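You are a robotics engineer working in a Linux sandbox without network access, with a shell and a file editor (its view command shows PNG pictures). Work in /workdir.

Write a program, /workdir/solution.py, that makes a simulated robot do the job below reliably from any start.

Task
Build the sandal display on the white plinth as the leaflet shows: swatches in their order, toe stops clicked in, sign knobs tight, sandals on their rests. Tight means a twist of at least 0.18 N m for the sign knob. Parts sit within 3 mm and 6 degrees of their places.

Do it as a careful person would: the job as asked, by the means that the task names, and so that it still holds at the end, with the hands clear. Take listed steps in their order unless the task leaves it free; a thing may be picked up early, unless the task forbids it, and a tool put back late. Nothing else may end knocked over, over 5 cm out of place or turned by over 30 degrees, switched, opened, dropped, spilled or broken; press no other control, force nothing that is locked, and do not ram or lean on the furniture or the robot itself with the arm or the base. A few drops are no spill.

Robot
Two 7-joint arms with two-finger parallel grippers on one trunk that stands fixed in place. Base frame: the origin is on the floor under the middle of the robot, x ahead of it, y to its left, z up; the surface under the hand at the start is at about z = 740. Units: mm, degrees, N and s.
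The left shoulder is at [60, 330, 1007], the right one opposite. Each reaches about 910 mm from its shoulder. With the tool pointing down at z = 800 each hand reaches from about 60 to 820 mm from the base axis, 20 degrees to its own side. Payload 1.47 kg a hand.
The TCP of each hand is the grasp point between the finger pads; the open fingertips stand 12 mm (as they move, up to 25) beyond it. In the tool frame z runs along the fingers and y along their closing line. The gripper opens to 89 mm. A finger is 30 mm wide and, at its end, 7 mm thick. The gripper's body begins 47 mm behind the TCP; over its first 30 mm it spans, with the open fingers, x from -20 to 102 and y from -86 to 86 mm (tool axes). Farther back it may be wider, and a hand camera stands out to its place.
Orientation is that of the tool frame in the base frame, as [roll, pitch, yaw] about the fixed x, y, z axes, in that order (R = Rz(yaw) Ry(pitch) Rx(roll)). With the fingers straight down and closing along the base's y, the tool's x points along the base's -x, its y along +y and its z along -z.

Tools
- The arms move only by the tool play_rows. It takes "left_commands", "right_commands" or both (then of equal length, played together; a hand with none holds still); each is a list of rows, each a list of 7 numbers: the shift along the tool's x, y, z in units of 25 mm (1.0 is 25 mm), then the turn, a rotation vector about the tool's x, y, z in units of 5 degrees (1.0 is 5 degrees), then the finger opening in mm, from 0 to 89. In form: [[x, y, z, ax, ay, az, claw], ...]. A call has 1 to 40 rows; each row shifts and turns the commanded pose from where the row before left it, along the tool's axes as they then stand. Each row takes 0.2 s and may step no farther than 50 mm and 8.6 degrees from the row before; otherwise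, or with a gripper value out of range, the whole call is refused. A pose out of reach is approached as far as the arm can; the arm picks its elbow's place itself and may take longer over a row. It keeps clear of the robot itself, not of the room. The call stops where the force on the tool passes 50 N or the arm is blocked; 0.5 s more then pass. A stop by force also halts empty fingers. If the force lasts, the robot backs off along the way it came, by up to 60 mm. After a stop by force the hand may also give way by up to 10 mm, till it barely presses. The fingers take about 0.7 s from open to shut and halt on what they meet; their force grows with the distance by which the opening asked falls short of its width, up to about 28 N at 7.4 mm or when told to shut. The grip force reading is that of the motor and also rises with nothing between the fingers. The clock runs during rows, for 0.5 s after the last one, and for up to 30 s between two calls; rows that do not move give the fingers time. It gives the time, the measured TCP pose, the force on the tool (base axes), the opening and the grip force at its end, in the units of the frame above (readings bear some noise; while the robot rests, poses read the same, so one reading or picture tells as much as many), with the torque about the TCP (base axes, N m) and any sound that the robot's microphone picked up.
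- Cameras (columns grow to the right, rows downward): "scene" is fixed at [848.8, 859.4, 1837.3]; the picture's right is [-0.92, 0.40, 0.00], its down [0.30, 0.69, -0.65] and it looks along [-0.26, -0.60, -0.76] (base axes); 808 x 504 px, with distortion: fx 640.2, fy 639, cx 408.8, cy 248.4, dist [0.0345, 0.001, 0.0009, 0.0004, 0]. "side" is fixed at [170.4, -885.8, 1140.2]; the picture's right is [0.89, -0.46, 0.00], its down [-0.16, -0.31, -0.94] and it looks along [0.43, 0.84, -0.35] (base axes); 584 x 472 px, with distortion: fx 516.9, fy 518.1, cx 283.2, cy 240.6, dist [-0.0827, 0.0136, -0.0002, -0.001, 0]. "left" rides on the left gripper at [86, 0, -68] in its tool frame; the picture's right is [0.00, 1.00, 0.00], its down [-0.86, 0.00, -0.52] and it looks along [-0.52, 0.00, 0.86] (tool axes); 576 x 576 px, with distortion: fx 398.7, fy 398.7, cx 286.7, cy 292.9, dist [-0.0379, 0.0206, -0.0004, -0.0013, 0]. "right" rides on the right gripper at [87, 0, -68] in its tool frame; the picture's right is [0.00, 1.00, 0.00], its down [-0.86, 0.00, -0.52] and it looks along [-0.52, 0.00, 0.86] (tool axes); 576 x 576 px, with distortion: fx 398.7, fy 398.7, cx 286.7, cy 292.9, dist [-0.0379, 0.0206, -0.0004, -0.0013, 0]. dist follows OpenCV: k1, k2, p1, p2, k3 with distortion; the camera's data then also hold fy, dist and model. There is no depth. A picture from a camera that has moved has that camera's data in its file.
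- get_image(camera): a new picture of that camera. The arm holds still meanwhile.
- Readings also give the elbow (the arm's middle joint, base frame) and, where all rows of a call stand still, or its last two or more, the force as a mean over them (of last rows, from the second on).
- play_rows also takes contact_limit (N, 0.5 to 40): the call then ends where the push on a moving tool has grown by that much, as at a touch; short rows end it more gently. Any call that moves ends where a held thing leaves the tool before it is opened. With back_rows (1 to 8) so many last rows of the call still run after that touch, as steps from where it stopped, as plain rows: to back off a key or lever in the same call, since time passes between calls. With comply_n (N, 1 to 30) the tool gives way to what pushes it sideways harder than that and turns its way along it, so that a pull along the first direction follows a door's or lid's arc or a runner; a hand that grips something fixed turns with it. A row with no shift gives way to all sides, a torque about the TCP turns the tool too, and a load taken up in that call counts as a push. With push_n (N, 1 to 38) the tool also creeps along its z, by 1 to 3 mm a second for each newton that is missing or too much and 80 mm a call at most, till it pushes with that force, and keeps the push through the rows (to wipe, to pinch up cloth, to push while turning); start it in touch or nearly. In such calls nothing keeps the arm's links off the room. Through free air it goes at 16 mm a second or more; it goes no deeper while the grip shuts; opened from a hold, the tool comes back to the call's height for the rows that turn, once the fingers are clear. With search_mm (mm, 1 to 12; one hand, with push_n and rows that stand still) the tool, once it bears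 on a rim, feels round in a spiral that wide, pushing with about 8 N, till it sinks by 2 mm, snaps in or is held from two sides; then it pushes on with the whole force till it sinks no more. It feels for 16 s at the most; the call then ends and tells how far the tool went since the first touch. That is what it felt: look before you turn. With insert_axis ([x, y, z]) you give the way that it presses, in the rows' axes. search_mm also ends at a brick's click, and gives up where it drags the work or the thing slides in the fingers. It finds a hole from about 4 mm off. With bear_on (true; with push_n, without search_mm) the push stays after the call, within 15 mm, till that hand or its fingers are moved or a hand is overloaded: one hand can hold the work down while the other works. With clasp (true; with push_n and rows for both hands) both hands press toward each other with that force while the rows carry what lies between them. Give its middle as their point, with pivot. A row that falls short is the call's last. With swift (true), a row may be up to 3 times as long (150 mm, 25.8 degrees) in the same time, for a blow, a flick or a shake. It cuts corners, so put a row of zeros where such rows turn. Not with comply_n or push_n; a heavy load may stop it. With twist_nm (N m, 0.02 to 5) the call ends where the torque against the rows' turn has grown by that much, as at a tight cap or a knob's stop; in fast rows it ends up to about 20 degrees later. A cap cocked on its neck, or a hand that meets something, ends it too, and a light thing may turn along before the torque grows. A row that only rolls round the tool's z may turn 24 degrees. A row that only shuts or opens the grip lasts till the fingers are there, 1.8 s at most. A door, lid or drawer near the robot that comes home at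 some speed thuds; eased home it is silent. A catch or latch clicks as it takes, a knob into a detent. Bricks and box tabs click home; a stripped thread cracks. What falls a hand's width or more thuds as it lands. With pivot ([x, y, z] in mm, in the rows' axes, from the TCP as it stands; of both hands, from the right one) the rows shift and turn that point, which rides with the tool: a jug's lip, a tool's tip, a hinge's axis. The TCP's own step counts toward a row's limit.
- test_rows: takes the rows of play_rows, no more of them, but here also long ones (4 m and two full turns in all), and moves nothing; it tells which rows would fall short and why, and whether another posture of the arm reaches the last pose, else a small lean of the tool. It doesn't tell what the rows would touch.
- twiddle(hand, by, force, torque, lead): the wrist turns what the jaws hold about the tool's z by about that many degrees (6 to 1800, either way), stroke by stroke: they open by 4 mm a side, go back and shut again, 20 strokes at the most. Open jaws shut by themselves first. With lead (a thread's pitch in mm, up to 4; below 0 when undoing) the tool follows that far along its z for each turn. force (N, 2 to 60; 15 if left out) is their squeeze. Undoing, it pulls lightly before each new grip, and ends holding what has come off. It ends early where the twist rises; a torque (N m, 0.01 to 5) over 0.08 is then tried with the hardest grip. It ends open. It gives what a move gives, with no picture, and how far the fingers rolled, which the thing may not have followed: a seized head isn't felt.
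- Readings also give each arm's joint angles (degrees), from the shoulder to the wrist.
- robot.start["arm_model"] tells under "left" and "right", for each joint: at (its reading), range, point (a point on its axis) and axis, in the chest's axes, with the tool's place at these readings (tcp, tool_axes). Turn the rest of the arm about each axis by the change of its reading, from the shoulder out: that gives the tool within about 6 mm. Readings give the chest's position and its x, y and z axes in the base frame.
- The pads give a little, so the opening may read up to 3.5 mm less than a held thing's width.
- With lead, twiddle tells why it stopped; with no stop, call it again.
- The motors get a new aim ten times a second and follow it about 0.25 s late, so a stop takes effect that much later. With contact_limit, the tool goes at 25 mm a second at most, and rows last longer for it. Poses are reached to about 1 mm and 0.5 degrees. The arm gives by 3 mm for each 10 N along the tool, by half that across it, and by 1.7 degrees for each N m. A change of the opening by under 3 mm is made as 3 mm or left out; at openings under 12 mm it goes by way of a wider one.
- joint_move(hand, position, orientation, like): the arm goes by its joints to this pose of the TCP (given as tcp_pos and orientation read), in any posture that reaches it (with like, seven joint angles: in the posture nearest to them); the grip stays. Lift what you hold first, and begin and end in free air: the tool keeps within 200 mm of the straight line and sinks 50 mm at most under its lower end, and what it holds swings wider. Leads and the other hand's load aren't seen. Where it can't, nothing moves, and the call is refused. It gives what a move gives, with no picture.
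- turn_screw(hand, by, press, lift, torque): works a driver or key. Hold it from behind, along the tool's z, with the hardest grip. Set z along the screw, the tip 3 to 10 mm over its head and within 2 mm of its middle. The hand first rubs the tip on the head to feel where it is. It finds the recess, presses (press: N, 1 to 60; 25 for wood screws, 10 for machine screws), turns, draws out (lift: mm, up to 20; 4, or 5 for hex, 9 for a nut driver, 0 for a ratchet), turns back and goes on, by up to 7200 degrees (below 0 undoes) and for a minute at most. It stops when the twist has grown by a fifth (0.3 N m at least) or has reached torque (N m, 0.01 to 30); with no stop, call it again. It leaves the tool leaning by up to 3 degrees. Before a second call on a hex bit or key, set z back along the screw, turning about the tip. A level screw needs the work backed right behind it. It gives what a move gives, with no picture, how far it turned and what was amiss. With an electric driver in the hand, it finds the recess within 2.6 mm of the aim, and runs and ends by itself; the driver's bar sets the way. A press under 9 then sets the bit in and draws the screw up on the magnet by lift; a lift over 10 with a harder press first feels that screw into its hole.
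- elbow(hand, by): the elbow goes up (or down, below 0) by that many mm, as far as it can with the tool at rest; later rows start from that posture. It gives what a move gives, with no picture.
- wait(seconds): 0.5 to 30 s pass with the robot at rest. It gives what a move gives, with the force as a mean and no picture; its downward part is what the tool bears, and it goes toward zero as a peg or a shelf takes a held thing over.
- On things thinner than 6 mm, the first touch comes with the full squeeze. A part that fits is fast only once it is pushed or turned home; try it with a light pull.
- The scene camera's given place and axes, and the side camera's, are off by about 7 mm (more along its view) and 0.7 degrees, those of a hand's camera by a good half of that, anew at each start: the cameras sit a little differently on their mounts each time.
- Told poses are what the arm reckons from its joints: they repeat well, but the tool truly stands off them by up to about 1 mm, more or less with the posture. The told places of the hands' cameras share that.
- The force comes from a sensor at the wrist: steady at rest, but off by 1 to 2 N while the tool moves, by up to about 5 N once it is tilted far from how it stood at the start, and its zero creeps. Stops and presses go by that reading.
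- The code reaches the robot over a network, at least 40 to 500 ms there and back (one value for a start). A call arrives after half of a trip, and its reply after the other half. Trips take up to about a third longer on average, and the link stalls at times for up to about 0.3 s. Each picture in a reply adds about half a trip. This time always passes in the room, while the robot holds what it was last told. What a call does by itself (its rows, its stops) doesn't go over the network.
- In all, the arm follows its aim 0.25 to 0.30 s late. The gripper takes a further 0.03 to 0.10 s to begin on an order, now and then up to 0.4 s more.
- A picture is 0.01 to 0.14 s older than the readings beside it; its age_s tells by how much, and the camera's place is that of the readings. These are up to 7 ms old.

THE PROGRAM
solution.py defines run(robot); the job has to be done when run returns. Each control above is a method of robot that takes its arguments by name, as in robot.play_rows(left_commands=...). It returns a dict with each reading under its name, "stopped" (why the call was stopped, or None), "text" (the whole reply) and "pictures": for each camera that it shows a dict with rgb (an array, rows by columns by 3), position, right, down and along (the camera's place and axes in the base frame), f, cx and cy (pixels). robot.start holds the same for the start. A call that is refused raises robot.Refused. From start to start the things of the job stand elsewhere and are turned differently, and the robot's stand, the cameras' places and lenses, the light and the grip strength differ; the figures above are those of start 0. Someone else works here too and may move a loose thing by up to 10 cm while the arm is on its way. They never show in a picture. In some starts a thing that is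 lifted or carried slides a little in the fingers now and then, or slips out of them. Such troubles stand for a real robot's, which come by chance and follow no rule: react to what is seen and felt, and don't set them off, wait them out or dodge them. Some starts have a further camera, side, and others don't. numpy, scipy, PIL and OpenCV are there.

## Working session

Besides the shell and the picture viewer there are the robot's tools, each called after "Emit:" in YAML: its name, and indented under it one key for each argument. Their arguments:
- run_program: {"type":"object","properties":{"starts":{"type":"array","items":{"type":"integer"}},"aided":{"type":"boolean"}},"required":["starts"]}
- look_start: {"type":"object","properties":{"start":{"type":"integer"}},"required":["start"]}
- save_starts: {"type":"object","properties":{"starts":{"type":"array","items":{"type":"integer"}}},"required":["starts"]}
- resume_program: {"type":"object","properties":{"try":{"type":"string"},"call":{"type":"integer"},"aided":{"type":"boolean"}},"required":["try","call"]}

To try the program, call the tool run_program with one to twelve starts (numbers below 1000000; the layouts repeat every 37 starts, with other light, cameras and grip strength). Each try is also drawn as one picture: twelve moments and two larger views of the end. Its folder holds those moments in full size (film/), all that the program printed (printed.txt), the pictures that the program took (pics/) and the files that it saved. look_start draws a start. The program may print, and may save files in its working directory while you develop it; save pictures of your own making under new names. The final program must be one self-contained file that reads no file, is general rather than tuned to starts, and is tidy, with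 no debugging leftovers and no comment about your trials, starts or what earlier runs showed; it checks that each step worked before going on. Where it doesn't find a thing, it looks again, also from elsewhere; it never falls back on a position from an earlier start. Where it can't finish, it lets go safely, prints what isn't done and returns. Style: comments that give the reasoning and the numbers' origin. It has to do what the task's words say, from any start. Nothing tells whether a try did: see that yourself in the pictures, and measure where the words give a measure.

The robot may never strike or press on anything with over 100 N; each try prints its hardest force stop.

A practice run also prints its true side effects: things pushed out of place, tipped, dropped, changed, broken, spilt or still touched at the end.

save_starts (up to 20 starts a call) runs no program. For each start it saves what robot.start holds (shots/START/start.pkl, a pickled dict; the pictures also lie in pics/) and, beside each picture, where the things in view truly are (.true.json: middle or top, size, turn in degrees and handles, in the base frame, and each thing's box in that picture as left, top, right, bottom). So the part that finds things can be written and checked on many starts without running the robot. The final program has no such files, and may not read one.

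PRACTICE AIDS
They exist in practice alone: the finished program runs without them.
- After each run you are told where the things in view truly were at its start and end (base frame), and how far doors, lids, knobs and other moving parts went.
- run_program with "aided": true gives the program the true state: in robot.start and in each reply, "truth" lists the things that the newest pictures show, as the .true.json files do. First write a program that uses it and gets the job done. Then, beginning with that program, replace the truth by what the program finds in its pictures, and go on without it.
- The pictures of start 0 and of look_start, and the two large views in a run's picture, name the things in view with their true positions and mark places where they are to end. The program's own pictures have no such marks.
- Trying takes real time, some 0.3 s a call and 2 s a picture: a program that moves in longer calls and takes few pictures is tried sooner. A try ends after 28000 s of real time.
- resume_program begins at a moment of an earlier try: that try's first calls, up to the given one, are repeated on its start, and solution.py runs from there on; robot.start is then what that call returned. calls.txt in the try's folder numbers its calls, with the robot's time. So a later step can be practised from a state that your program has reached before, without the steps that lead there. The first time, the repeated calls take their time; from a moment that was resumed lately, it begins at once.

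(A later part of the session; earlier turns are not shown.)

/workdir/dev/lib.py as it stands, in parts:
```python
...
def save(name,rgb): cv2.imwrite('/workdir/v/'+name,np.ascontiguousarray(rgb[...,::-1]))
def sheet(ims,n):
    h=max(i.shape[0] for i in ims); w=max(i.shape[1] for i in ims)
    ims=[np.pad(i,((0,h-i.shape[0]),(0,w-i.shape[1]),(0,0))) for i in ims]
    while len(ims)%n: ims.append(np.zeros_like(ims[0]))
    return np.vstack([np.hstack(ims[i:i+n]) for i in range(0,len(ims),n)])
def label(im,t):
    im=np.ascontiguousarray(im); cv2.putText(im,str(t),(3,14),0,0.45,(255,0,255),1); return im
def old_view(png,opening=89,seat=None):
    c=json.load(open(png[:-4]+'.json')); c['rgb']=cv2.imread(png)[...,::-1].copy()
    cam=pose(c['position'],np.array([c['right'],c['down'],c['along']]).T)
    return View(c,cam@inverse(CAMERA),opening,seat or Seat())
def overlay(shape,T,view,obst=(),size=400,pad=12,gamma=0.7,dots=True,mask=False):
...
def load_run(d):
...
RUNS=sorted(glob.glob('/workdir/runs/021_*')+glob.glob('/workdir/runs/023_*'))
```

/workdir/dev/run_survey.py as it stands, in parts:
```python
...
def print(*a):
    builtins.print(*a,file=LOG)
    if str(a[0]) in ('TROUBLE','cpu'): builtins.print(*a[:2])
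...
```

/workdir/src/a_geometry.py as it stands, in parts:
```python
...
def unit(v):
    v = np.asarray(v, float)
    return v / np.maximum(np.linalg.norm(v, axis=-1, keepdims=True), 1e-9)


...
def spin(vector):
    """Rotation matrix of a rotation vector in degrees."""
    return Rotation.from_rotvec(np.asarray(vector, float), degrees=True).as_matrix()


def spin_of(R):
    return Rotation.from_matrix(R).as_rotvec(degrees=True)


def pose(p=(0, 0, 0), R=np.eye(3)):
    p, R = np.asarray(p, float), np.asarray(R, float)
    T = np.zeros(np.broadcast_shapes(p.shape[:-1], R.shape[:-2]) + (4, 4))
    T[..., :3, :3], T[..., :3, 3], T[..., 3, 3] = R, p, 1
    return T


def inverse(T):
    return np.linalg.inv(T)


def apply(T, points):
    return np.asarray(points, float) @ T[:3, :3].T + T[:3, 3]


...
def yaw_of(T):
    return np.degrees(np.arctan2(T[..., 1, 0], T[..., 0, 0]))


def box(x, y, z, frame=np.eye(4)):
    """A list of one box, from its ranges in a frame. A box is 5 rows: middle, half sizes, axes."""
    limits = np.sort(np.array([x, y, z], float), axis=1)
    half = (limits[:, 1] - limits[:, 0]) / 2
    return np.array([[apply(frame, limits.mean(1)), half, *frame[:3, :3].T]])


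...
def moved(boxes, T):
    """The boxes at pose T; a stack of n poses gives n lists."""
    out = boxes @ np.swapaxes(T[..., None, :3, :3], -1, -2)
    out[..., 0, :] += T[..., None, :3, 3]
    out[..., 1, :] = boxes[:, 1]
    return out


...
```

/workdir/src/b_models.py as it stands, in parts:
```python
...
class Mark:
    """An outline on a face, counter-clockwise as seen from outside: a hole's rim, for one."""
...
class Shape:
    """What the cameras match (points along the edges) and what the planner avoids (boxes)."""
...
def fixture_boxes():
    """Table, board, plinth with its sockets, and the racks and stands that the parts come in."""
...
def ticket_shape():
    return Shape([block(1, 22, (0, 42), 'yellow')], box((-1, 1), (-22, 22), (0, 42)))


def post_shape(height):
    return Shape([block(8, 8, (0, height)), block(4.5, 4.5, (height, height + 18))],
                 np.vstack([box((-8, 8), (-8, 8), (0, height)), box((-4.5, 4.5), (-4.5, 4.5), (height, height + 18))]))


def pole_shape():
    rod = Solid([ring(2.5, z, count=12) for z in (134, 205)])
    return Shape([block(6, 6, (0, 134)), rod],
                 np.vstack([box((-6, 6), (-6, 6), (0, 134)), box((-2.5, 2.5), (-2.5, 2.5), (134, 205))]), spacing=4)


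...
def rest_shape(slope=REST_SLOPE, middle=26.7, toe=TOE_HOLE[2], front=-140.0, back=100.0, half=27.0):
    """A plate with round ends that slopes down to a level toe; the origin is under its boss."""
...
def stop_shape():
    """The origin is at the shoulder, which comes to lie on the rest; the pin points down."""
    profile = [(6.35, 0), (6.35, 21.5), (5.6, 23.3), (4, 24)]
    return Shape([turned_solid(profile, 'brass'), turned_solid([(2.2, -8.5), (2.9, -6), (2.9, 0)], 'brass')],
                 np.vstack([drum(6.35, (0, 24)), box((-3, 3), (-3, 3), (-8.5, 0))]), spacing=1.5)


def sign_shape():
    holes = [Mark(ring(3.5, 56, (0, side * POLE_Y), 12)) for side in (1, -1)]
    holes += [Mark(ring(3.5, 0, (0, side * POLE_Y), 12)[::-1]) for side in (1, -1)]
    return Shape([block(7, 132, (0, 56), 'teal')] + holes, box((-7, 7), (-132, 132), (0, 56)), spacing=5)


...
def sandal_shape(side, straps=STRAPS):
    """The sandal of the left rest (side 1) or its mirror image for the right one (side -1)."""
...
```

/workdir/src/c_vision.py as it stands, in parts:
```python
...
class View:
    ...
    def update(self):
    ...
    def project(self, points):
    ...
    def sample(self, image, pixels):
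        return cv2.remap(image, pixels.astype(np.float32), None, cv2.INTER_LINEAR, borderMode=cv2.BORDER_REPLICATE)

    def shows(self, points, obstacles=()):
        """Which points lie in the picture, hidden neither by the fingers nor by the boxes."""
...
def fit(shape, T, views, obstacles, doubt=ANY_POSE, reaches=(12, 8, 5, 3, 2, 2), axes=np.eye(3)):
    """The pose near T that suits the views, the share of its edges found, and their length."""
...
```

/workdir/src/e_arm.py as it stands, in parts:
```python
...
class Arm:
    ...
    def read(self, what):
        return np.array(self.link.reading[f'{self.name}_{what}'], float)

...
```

```bash
cd /workdir; cat > /tmp/t1.py <<'E'
exec(open('/workdir/dev/lib.py').read())
kit,V,T=load_run('runs/023_start4')
save('a.png',sheet([v.rgb for v in V[:6]],3))
for t in T:
    print(t['name'],apply(inverse(kit),t['centre']).round(),t['size'],t['yaw'],t['tilt'])
E
python /tmp/t1.py; cat runs/023_start4/log.txt | head -40
```

```text
yellow leather swatch [ 158. -190.   -4.] [26.0, 26.0, 24.0] 90.0 0
black leather swatch [ 225. -243.  -12.] [26.0, 26.0, 24.0] -89.0 90
green leather swatch [ 203. -400.   -9.] [26.0, 26.0, 24.0] 83.0 26
red leather swatch [ 132. -412.   -4.] [26.0, 26.0, 24.0] 12.0 0
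blue leather swatch [ 180. -453.  -13.] [26.0, 26.0, 24.0] 13.0 0
ticket holder [-143. -405.   -3.] [50.0, 24.0, 26.0] -90.0 0
display ticket [-144.  407.    8.] [44.0, 2.0, 42.0] -90.0 3
short post [ 20. 410.  22.] [16.0, 16.0, 73.0] 90.0 0
shoe rest [-31. 325.  16.] [240.0, 54.0, 47.0] -180.0 3
sign pole [ 75. 410.  88.] [12.0, 12.0, 205.0] 90.0 0
chalk two-strap sandal [-30. 221.   9.] [230.0, 78.0, 51.0] -180.0 0
long post [  20. -410.   37.] [16.0, 16.0, 103.0] 90.0 0
shoe rest [ -31. -325.   16.] [240.0, 54.0, 47.0] -180.0 3
sign pole [  75. -410.   88.] [12.0, 12.0, 205.0] 90.0 0
chalk two-strap sandal [ -64. -206.    9.] [230.0, 78.0, 51.0] -1.0 0
display sign [219. 311. -13.] [264.0, 14.0, 56.0] -89.0 100
left t 8.6 p [451.  87. 990.] roll -144 J7 -148 bend 81 J6 78 elbow err [-11. -20.  -1.]
left t 12.5 p [522. 187. 976.] roll -119 J7 -131 bend 83 J6 91 elbow err [  8. -73. -12.]
left t 18.0 p [576.  30. 972.] roll -8 J7 -20 bend 82 J6 82 elbow err [-25. -51. -11.]
left t 22.2 p [437.  27. 976.] roll 119 J7 108 bend 82 J6 68 elbow err [-84. -59. -23.]
left t 26.0 p [479. 138. 990.] roll 144 J7 133 bend 81 J6 77 elbow err [-28. -62.  -9.]
touch 789.3 [0.1 0.3 0.4] 0.4 39.6 764.2373115691813
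left t 39.6 p [ 382.  443. 1044.] roll 145 J7 164 bend 94 J6 96 elbow err [ -9. 115. -22.]
left t 43.6 p [ 534.  317. 1027.] roll 117 J7 116 bend 90 J6 83 elbow err [-11. -29.  -2.]
left t 47.2 p [ 679.  457. 1044.] roll 35 J7 26 bend 68 J6 65 elbow err [ 10. -49.  -7.]
right t 55.6 p [452.  90. 990.] roll 143 J7 141 bend 88 J6 85 elbow err [ 9. -9. -1.]
right t 59.5 p [546.  17. 976.] roll 111 J7 113 bend 83 J6 80 elbow err [ 3. -7. -1.]
right t 63.3 p [522. 134. 990.] roll 11 J7 15 bend 67 J6 65 elbow err [-12.  13.  -1.]
right t 67.6 p [420. 145. 976.] roll -111 J7 -106 bend 83 J6 73 elbow err [-53.  22.  -9.]
right t 71.4 p [490.  51. 992.] roll -143 J7 -132 bend 88 J6 87 elbow err [-37.  44. -11.]
touch 789.4 [ 0.1 -0.1  0.5] 0.1 40.4 764.6987489095197
right t 84.3 p [ 343. -165. 1027.] roll -108 J7 -122 bend 85 J6 91 elbow err [ 66. -29.  -7.]
right t 92.1 p [ 539. -116. 1023.] roll 64 J7 52 bend 78 J6 76 elbow err [ 33. -59. -10.]
right t 96.7 p [ 686. -254. 1045.] roll -35 J7 -48 bend 68 J6 70 elbow err [ 15. -60. -11.]
kit [495.   94.8 764.9] [ 0.    0.   -0.05] [0.81 0.82 0.74 0.79 0.8  0.8  0.76 0.75 0.81 0.78] [np.float64(764.8742857142856), np.float64(765.064)]
[-0.63 -0.93  0.1 ] [ -1.39   3.08 -10.21] [-0.13  0.12  0.17] [1.074543   1.         0.90070754]
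[ 0.63  0.93 -0.09] [-2.32 -0.38  1.15] [0.33 0.16 0.24] [1.0600675  1.         0.95384616]
right t 100.2 p [ 699. -150.  845.] roll -17 J7 -44 bend 32 J6 40 elbow err [ 30. -99. -27.]
right t 111.4 p [ 709. -144.  847.] roll 142 J7 127 bend 68 J6 72 elbow err [ 21. -65. -20.]
right t 116.4 p [ 703. -324.  851.] roll 113 J7 106 bend 73 J6 69 elbow err [ -5. -47.  -7.]
right t 119.4 p [ 706. -264.  839.] roll 62 J7 51 bend 77 J6 82 elbow err [ 12. -50. -12.]
right t 131.6 p [ 337. -261.  842.] roll -137 J7 -107 bend 66 J6 47 elbow err [-122.  143.  -67.]
right t 138.7 p [ 365. -230.  876.] roll 45 J7 56 bend 67 J6 58 elbow err [-39.  73. -12.]
cpu 2.767196869 t 138.7
```

View /workdir/v/a.png

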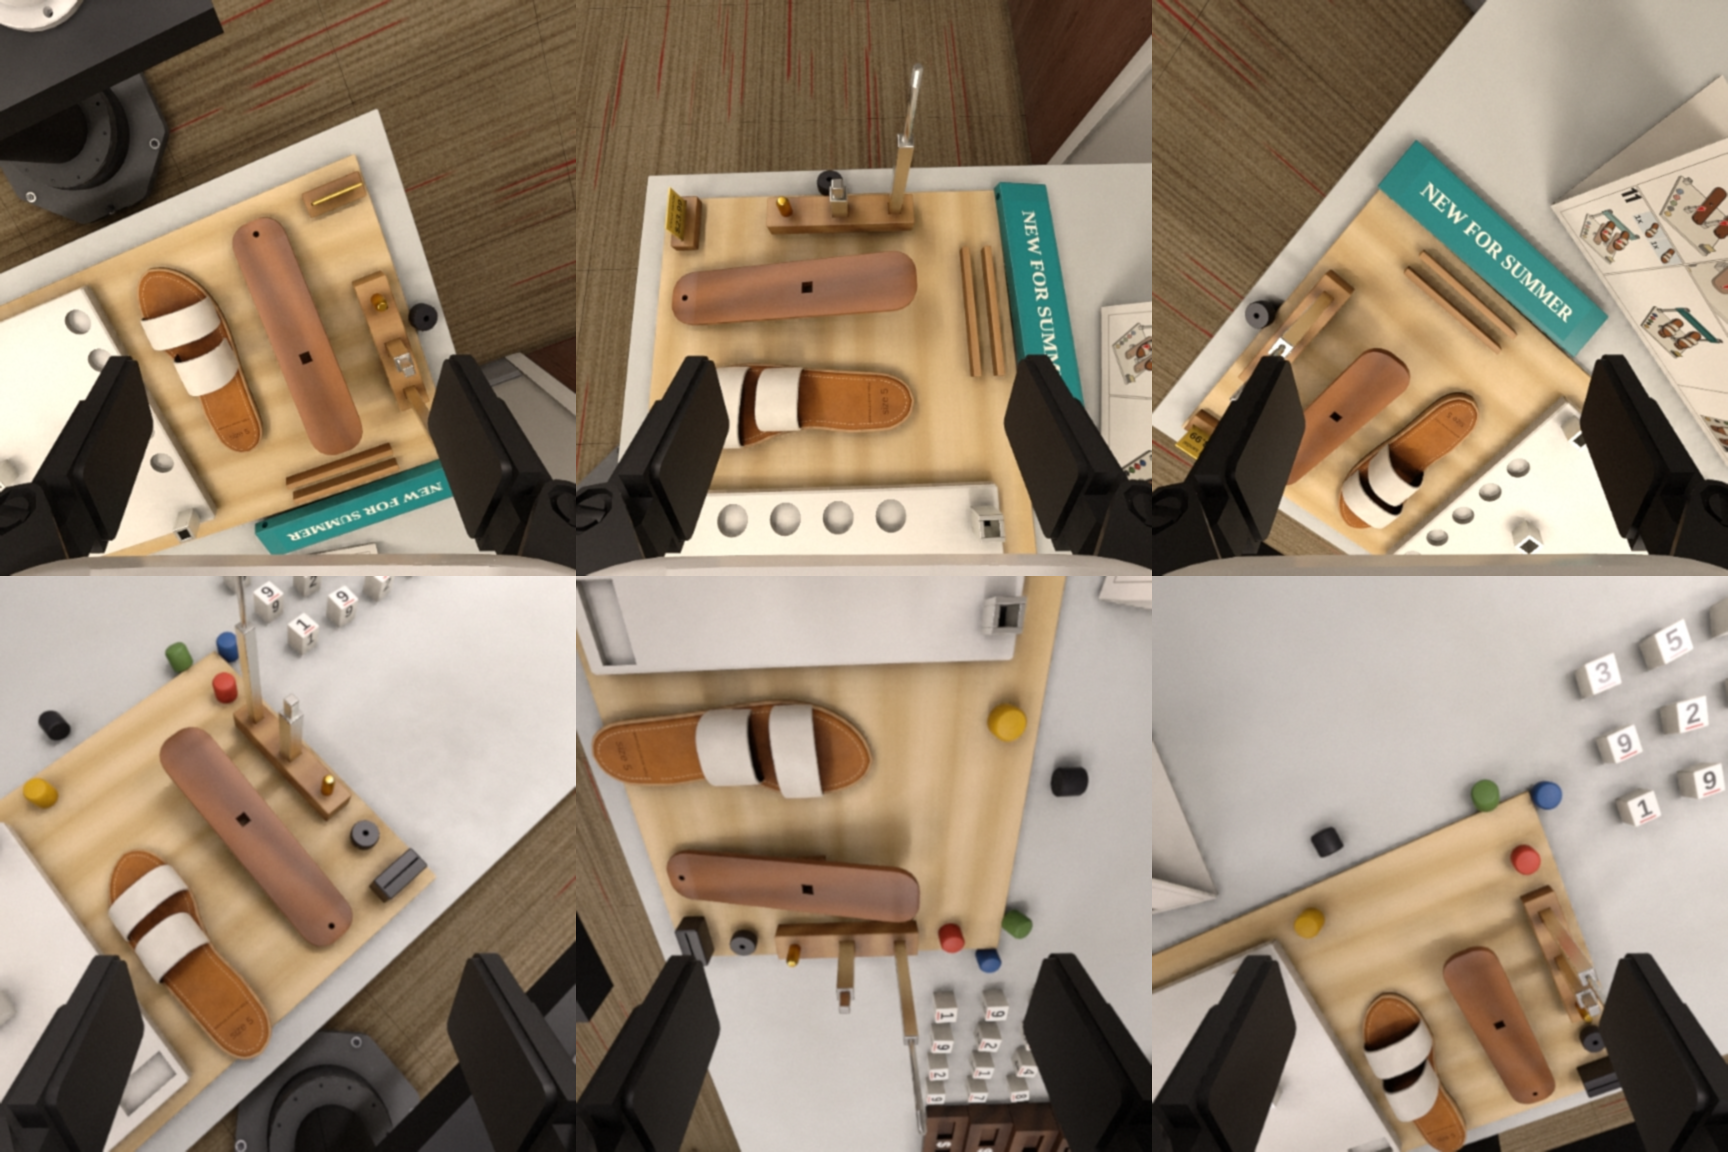

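```bash
cd /workdir; cat > /tmp/t1.py <<'E'
exec(open('/workdir/dev/lib.py').read())
ims=[]
F=pose((240,55,-25),spin(Y*-60))   # x up the slope
u,w=np.meshgrid(np.arange(330,-330,-1.2),np.arange(380,-80,-1.2))
for d in RUNS[:12]:
    kit,V,T=load_run(d)
    P=apply(kit@F,np.c_[w.ravel(),u.ravel(),np.zeros(u.size)])
    c=apply(kit@F,np.mgrid[0:311:30,-210:211:30,0:1].reshape(3,-1).T)
    v=max(V,key=lambda v:v.shows(c).sum())
    im=v.sample(v.rgb,v.project(P).reshape(*u.shape,2))*v.shows(P).reshape(*u.shape,1)
    ims.append(label(im.astype(np.uint8),d[-8:]+' %d'%V.index(v)))
save('a.png',sheet(ims,3))
E
python /tmp/t1.py; ls v | tr '\n' ' '
```

```text
a.png b.png left.png right.png s0_left.png s0_right.png s0_scene.png s0_side.png 
```

View /workdir/v/a.png

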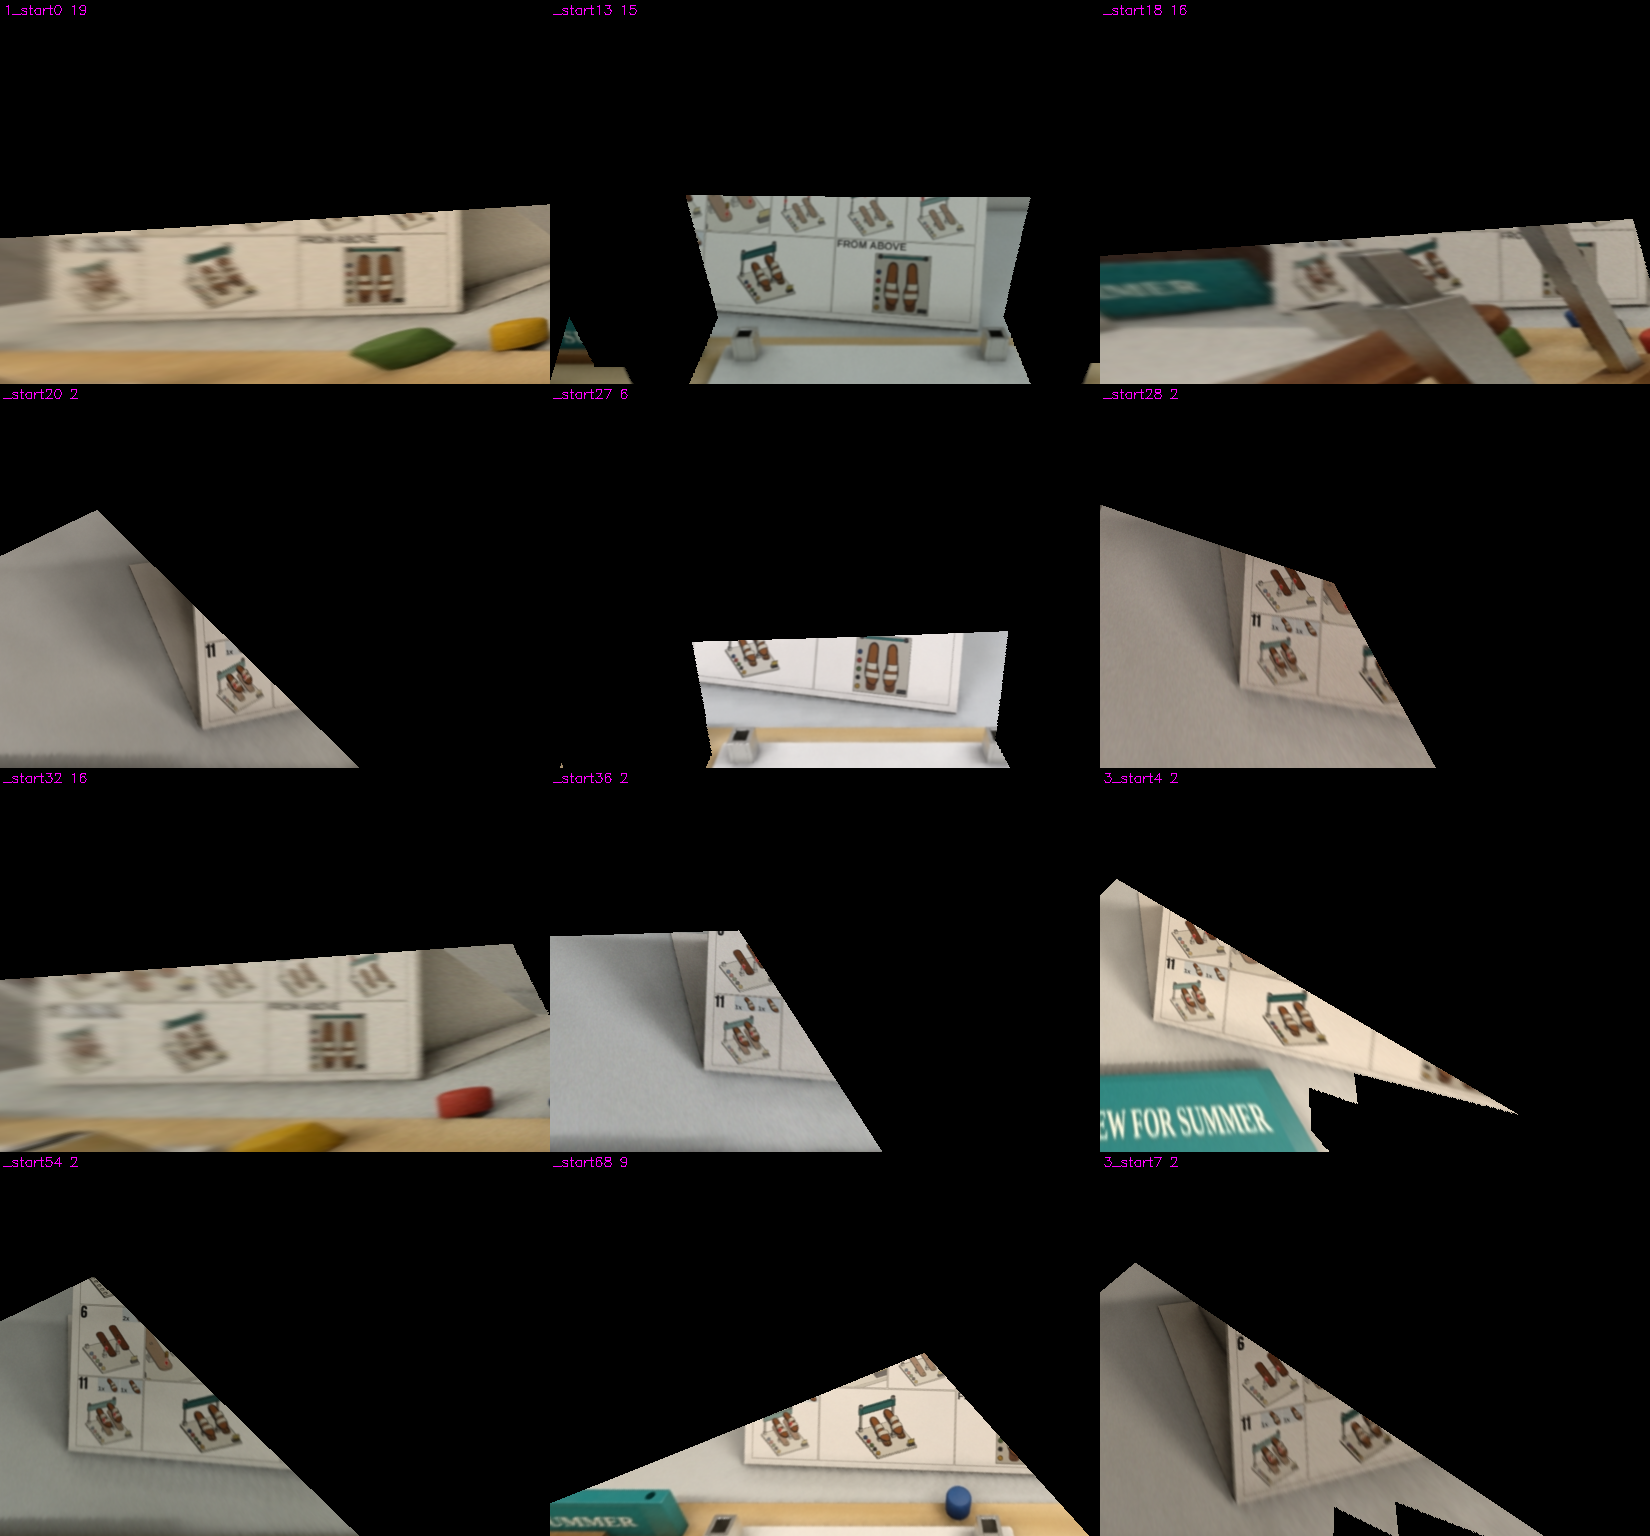

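```bash
cd /workdir; cat > /tmp/t1.py <<'E'
exec(open('/workdir/dev/lib.py').read())
kit=pose((545,-5,765))
F=pose((240,55,-25),spin(Y*-60))
c=apply(kit@F,np.mgrid[0:311:30,-210:211:30,0:1].reshape(3,-1).T)
R=[]
for p in glob.glob('runs/0[0-2][0-9]_start0/pics/*_left.png')+glob.glob('runs/0[0-2][0-9]_start0/pics/*_right.png'):
    try: v=old_view(p)
    except Exception as e: continue
    R.append((v.shows(c).mean(),p,v.eye.round(),v.camera[:3,2].round(2)))
R.sort(key=lambda r:-r[0])
for r in R[:8]: print(r)
u,w=np.meshgrid(np.arange(260,-260,-0.5),np.arange(350,-30,-0.5))
v=old_view(R[0][1])
P=apply(kit@F,np.c_[w.ravel(),u.ravel(),np.zeros(u.size)])
im=v.sample(v.rgb,v.project(P).reshape(*u.shape,2))
save('a.png',sheet([im,v.rgb],2))
E
python /tmp/t1.py
```

```text
(np.float64(0.9575757575757575), 'runs/017_start0/pics/279_left.png', array([ 434.,   38., 1022.]), array([ 0.96, -0.17, -0.24]))
(np.float64(0.9030303030303031), 'runs/017_start0/pics/270_left.png', array([ 536.,  166., 1085.]), array([ 0.73, -0.27, -0.63]))
(np.float64(0.8484848484848485), 'runs/017_start0/pics/310_right.png', array([ 513., -197.,  946.]), array([0.85, 0.49, 0.19]))
(np.float64(0.8484848484848485), 'runs/017_start0/pics/308_right.png', array([ 513., -197.,  946.]), array([0.85, 0.49, 0.19]))
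(np.float64(0.8484848484848485), 'runs/017_start0/pics/305_right.png', array([ 513., -197.,  946.]), array([0.85, 0.49, 0.19]))
(np.float64(0.8484848484848485), 'runs/018_start0/pics/311_right.png', array([ 513., -197.,  946.]), array([0.85, 0.49, 0.19]))
(np.float64(0.793939393939394), 'runs/017_start0/pics/273_left.png', array([553., 222., 971.]), array([ 0.76, -0.64, -0.07]))
(np.float64(0.7636363636363637), 'runs/010_start0/pics/228_left.png', array([519., 109., 934.]), array([ 0.92,  0.  , -0.4 ]))
```

View /workdir/v/a.png

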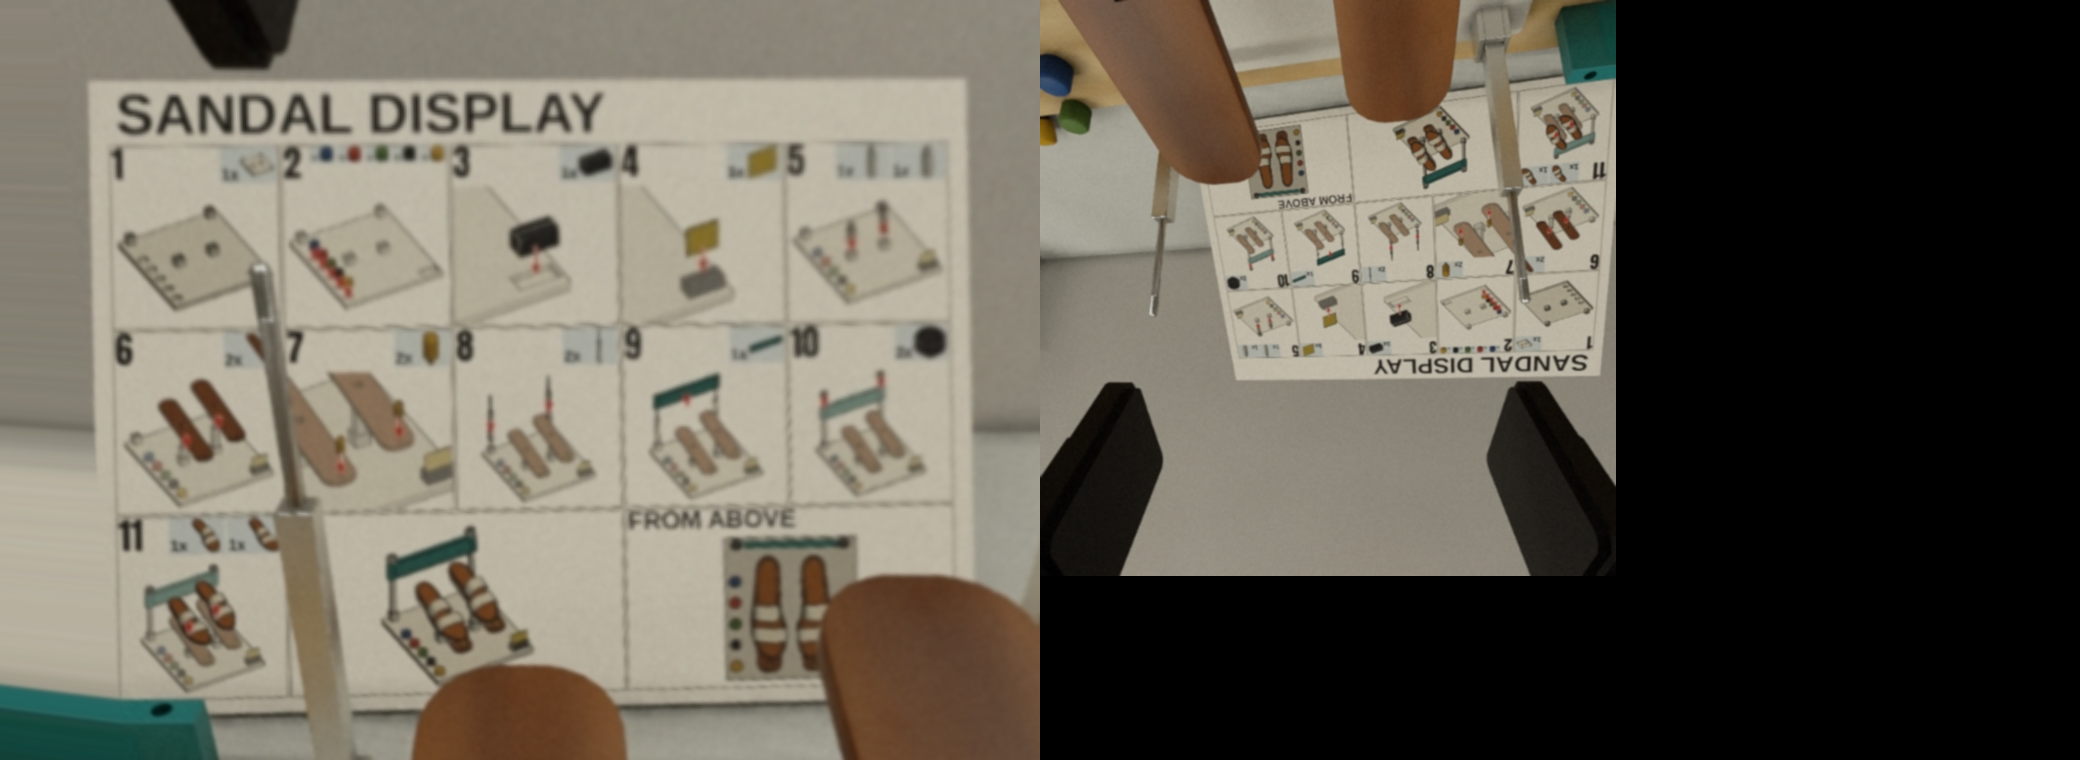

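```bash
cd /workdir; cat > /tmp/t1.py <<'E'
exec(open('/workdir/dev/lib.py').read())
from scipy.optimize import minimize
H=cv2.getPerspectiveTransform(np.float32([(88,80),(966,79),(975,705),(100,716)]),np.float32([(0,1),(1,1),(1,0),(0,0)]))
def f(*p): return cv2.perspectiveTransform(np.float32(p)[None],H)[0].round(4).tolist()
print('frame',f((110,144),(948,141),(955,688),(119,699)))
print('vert',f((280,143),(450,143),(619,142),(786,142)),'rows',f((113,329),(951,322),(116,513),(953,503)))
print('plan',f((725,537),(857,536),(727,680)),'dots',f((735,581),(735,603),(735,624),(736,645),(736,666)))
def leaflet_shape(W=440,Hh=315,tilt=30):
    def outline(a,b,c,d):
        p=np.array([(a,c),(b,c),(b,d),(a,d)],float)
        return np.c_[p[:,1]*Hh*np.sin(np.radians(tilt)),(0.5-p[:,0])*W,p[:,1]*Hh*np.cos(np.radians(tilt))]
    pcs=[Mark(outline(0,1,0,1)),Mark(outline(0.719,0.868,0.044,0.272))]
    for a,b,c,d in ((0.023,0.215,0.027,0.9),(0.406,0.598,0.318,0.9),(0.598,0.98,0.027,0.318),(0.023,0.79,0.608,0.9)): pcs.append(Mark(outline(a,b,c,d)))
    for p in pcs: p.hole=False
    return Shape(pcs,box((0,1),(0,1),(0,1)),8)
kit,V,T=load_run('runs/021_start0')
vs=[old_view(p) for p in ('runs/017_start0/pics/279_left.png','runs/017_start0/pics/270_left.png','runs/017_start0/pics/310_right.png','runs/010_start0/pics/228_left.png')]
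for v in vs: v.seat=V[0].seat if v.eye[1]>0 else V[3].seat; v.update()
vs+=[V[2],V[15],V[19]]
T0=kit@pose((240,52,-25))
for W,Hh,tilt in [(w,w*k,t) for w in (425,432,440,448) for k in (0.707,0.72) for t in (28,30,32)]:
    S=leaflet_shape(W,Hh,tilt)
    T,s,l=fit(S,T0,vs,(),np.array([20,20,5,.02,.02,20]),(12,8,5,3,2,2))
    print(W,round(Hh),tilt,(inverse(kit)@T)[:3,3].round(1),round(yaw_of(T),1),round(s,3))
E
python /tmp/t1.py
```

```text
frame [[0.02329999953508377, 0.8996000289916992], [0.9781000018119812, 0.9013000130653381], [0.9771000146865845, 0.02759999968111515], [0.021700000390410423, 0.026399999856948853]]
vert [[0.21469999849796295, 0.900600016117096], [0.40720000863075256, 0.8999000191688538], [0.5997999906539917, 0.9009000062942505], [0.7912999987602234, 0.9003000259399414]] rows [[0.02280000038444996, 0.6090999841690063], [0.978600025177002, 0.6126999855041504], [0.022299999371170998, 0.319599986076355], [0.9779000282287598, 0.3237000107765198]]
plan [[0.7141000032424927, 0.2727000117301941], [0.8661999702453613, 0.27239999175071716], [0.7138000130653381, 0.04479999840259552]] dots [[0.7247999906539917, 0.20250000059604645], [0.724399983882904, 0.16740000247955322], [0.7240999937057495, 0.1340000033378601], [0.7247999906539917, 0.10050000250339508], [0.7245000004768372, 0.06700000166893005]]
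425 300 28 [238.9  47.3 -24.3] 1.6 0.414
425 300 30 [237.6  46.9 -23. ] 1.5 0.386
425 300 32 [237.8  48.9 -23. ] 1.4 0.312
425 306 28 [240.8  47.2 -27.8] 1.7 0.403
425 306 30 [237.7  46.8 -23.7] 1.6 0.418
425 306 32 [237.5  48.1 -23.2] 1.8 0.336
432 305 28 [240.5  50.6 -27. ] 1.9 0.341
432 305 30 [238.3  49.9 -24.4] 0.7 0.344
432 305 32 [237.6  47.4 -22.9] 0.6 0.333
432 311 28 [239.   50.6 -27.2] 1.5 0.324
432 311 30 [238.4  47.7 -26.7] 1.2 0.332
432 311 32 [237.4  47.5 -24. ] 0.6 0.334
440 311 28 [239.7  49.3 -27.5] 1.3 0.328
440 311 30 [237.7  50.4 -26.2] 1.4 0.323
440 311 32 [238.3  50.9 -24.1] 0.2 0.297
440 317 28 [239.1  50.1 -27.6] 1.1 0.285
440 317 30 [238.3  50.9 -27. ] 1.2 0.28
440 317 32 [239.6  51.6 -27.1] 0.4 0.305
448 317 28 [239.8  48.9 -26.4] 0.3 0.254
448 317 30 [238.3  52.  -26.8] 0.9 0.262
448 317 32 [239.7  50.  -27.2] 0.4 0.3
448 323 28 [239.7  48.4 -24.8] 0.3 0.247
448 323 30 [238.2  51.8 -26.6] 0.9 0.235
448 323 32 [240.1  50.5 -27.7] 0.2 0.262
```

```bash
cd /workdir; sed -i 's/for w in (425,432,440,448) for k in (0.707,0.72) for t in (28,30,32)/for w in (416,420,424) for k in (0.707,0.72) for t in (24,26,28,30)/; /^print(/d' /tmp/t1.py; sed -i 's/(0.719,0.868,0.044,0.272)/(0.714,0.866,0.045,0.2725)/; s/(0.598,0.98,0.027,0.318)/(0.6,0.978,0.027,0.321)/; s/(0.406,0.598,0.318,0.9)/(0.407,0.6,0.321,0.9)/; s/0.79,0.608/0.791,0.611/' /tmp/t1.py; python /tmp/t1.py
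```

```text
416 294 24 [240.9  49.4 -24.5] 0.7 0.345
416 294 26 [239.2  48.8 -24.3] 1.6 0.367
416 294 28 [238.7  49.6 -23.4] 1.2 0.361
416 294 30 [238.9  50.2 -24.3] 1.9 0.318
416 300 24 [241.7  49.4 -27. ] 1.4 0.355
416 300 26 [239.6  49.1 -25.2] 1.6 0.392
416 300 28 [238.5  49.4 -23.8] 1.5 0.407
416 300 30 [238.9  50.3 -24.5] 1.9 0.353
420 297 24 [241.3  47.5 -25.8] 1.1 0.387
420 297 26 [239.5  47.  -24.4] 1.3 0.404
420 297 28 [240.2  48.6 -25.2] 1.5 0.366
420 297 30 [238.3  49.  -23.6] 1.7 0.35
420 302 24 [241.9  47.5 -27.9] 1.7 0.346
420 302 26 [241.   47.4 -27.1] 1.8 0.367
420 302 28 [240.5  48.6 -25.6] 1.4 0.42
420 302 30 [238.3  48.8 -23.8] 1.7 0.371
424 300 24 [241.2  47.8 -26.7] 1.6 0.365
424 300 26 [240.3  47.8 -25.8] 1.7 0.386
424 300 28 [239.3  48.  -24.5] 1.5 0.401
424 300 30 [237.7  47.5 -23.2] 1.6 0.386
424 305 24 [240.7  47.8 -26.2] 1.6 0.337
424 305 26 [241.5  48.1 -27. ] 1.5 0.345
424 305 28 [241.1  47.7 -27.4] 1.8 0.398
424 305 30 [237.6  47.4 -23.6] 1.6 0.422
```

```bash
cd /workdir; cat > /tmp/t1.py <<'E'
exec(open('/workdir/dev/lib.py').read())
kit,V,T=load_run('runs/023_start7')
for t in T: print(t['name'],apply(inverse(kit),t['centre']).round(),t['yaw'],t['tilt'],end='; ')
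print()
fx=moved(fixture_boxes(),kit)
items=[('rest',rest_shape(),pose((-9.5,325,-4),spin(Y*-3.5)),V[:3]),('sandal',sandal_shape(1),pose((-30,220,-16)),V[:3]),('sandalR',sandal_shape(-1),pose((-30,-220,-16)),V[3:6]),
('sign',sign_shape(),pose((158,305,-16)),V[:3]),('ticket',ticket_shape(),pose((-143,407,-13),spin(Y*3)),V[:3]),('post',post_shape(55),pose((20,410,-14)),V[:3]),('pole',pole_shape(),pose((75,410,-14)),V[:3]),('stop',stop_shape(),pose((-35,410,6)),V[:3])]
ims=[]
for n,S,P,vs in items:
    Tf,s,l=fit(S,kit@P,vs,fx)
    K=inverse(kit)@Tf
    print(n,K[:3,3].round(1),spin_of(K[:3,:3]).round(1),round(s,2),round(l))
    ims+=[label(overlay(S,Tf,v,fx,size=330),n) for v in vs[:2]]
save('a.png',sheet(ims,4))
E
python /tmp/t1.py
```

```text
yellow leather swatch [ 171. -242.   -4.] -168.0 0; black leather swatch [ 212. -293.  -12.] 93.0 90; green leather swatch [ 109. -425.   -4.] 91.0 0; red leather swatch [ 222. -418.  -12.] 96.0 90; blue leather swatch [ 114. -185.   -4.] -171.0 0; ticket holder [ -94. -476.  -13.] 2.0 90; display ticket [-144.  406.    8.] -90.0 3; short post [ 18. 410.  22.] 90.0 0; shoe rest [-33. 325.  16.] 180.0 3; sign pole [ 73. 410.  88.] 90.0 0; chalk two-strap sandal [-31. 220.   9.] 180.0 0; long post [  20. -410.   37.] 90.0 0; shoe rest [ -31. -325.   16.] 180.0 3; sign pole [  75. -410.   88.] 90.0 0; chalk two-strap sandal [ -30. -220.    9.] 180.0 0; display sign [157. 305.  12.] -90.0 0; 
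rest [-11.9 327.9  -3.6] [ 9.8 -1.3  1.9] 0.51 1887
sandal [-31.5 221.1 -15. ] [ 2.5 -1.1  0.1] 0.46 2322
sandalR [ -28.8 -220.4  -15. ] [ 1.3 -1.  -0.3] 0.47 2263
sign [156.8 305.  -16.3] [-0.  -0.2 -0. ] 0.75 2102
ticket [-143.4  407.2  -14.9] [0.4 1.6 0.5] 0.65 175
post [ 15.5 413.2 -15.2] [2.6 3.  1.8] 0.56 357
pole [ 73.1 411.  -13.1] [0.6 0.3 0.4] 0.68 902
stop [-35.7 409.4   4. ] [-0.4 -2.9  0.3] 0.64 79
```

View /workdir/v/a.png

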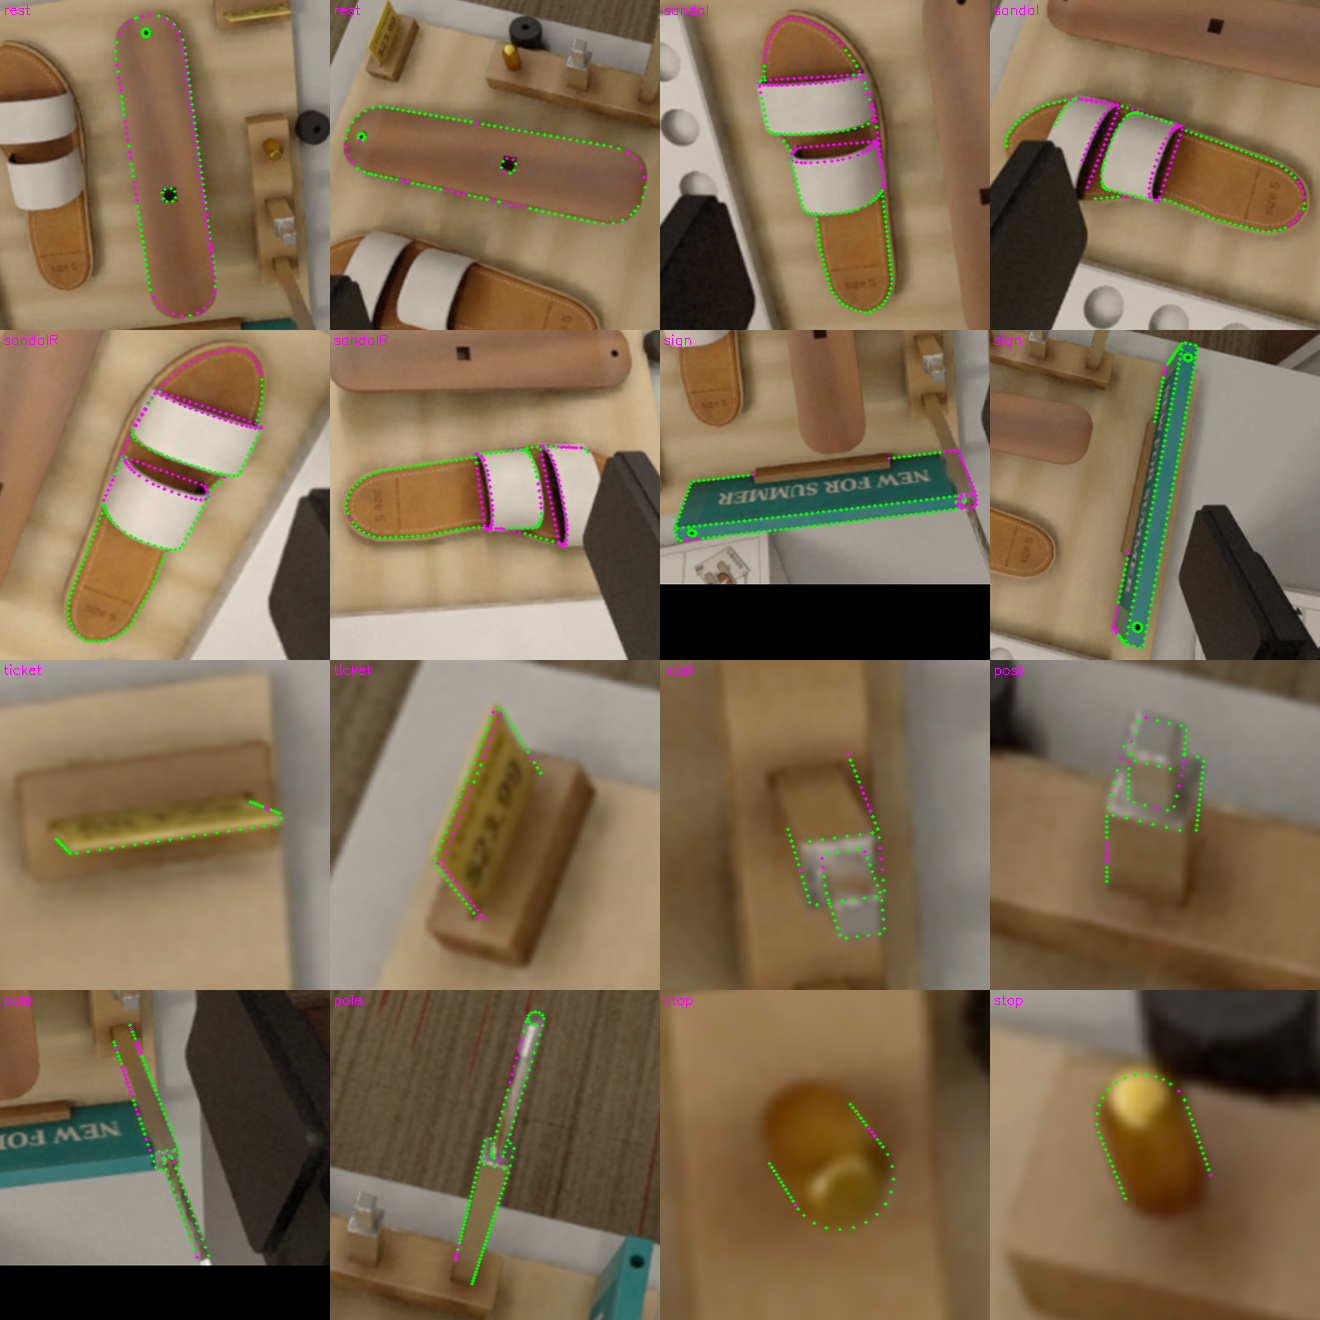

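```bash
cd /workdir; cat > /tmp/t1.py <<'E'
exec(open('/workdir/dev/lib.py').read())
kit=pose((545,-5,765))
# side-on pictures of the rests
R=[]
for p in glob.glob('runs/005_start0/pics/*t.png')+glob.glob('runs/013_start0/pics/*t.png'):
    v=old_view(p)
    tgt=[apply(kit,(-31,s*325,16)) for s in (1,-1)] if '005' in p else [apply(kit,(-20,s*50,90)) for s in (1,-1)]
    for t in tgt:
        pts=t+np.array([(-110,0,-15),(0,0,0),(110,0,20)])
        d=t-v.eye
        if v.shows(pts).all(): R.append((abs(unit(d)[1]),np.linalg.norm(d).round(),p,t))
R.sort(key=lambda r:-r[0])
for r in R[:8]: print(r)
ims=[]
for r in R[:4]:
    v=old_view(r[2]); t=r[3]
    u,w=np.meshgrid(np.arange(-135,135,0.35),np.arange(50,-50,-0.35))
    P=t+np.c_[u.ravel(),np.full(u.size,27*np.sign(v.eye[1]-t[1])),w.ravel()]
    im=v.sample(v.rgb,v.project(P).reshape(*u.shape,2)); ims.append(label(((im/255)**.7*255).astype(np.uint8),r[2]))
k,V,T=load_run('runs/023_start7')
for v,s in ((V[0],1),(V[1],1)):
    u,w=np.meshgrid(np.arange(-155,115,0.35),np.arange(50,-50,-0.35))
    P=apply(k@pose((-11,325*s,-4),spin(Y*-3.5)),np.c_[u.ravel(),w.ravel(),np.maximum(26.7+u.ravel()*np.tan(np.radians(10)),3.7)])
    im=v.sample(v.rgb,v.project(P).reshape(*u.shape,2)); ims.append(((im/255)**.7*255).astype(np.uint8))
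save('a.png',sheet(ims,2))
E
python /tmp/t1.py
```

```text
(np.float64(0.9676966223312468), np.float64(326.0), 'runs/013_start0/pics/183_left.png', array([525., -55., 855.]))
(np.float64(0.8621427449517255), np.float64(316.0), 'runs/013_start0/pics/180_left.png', array([525., -55., 855.]))
(np.float64(0.8447136673645363), np.float64(346.0), 'runs/013_start0/pics/164_right.png', array([525.,  45., 855.]))
(np.float64(0.7766626576282609), np.float64(306.0), 'runs/005_start0/pics/176_right.png', array([ 514., -330.,  781.]))
(np.float64(0.7721542536913095), np.float64(307.0), 'runs/005_start0/pics/080_left.png', array([514., 320., 781.]))
(np.float64(0.7327961125131476), np.float64(235.0), 'runs/013_start0/pics/180_left.png', array([525.,  45., 855.]))
(np.float64(0.7203327460997705), np.float64(267.0), 'runs/013_start0/pics/164_right.png', array([525., -55., 855.]))
(np.float64(0.7024870367384295), np.float64(308.0), 'runs/013_start0/pics/161_right.png', array([525.,  45., 855.]))
```

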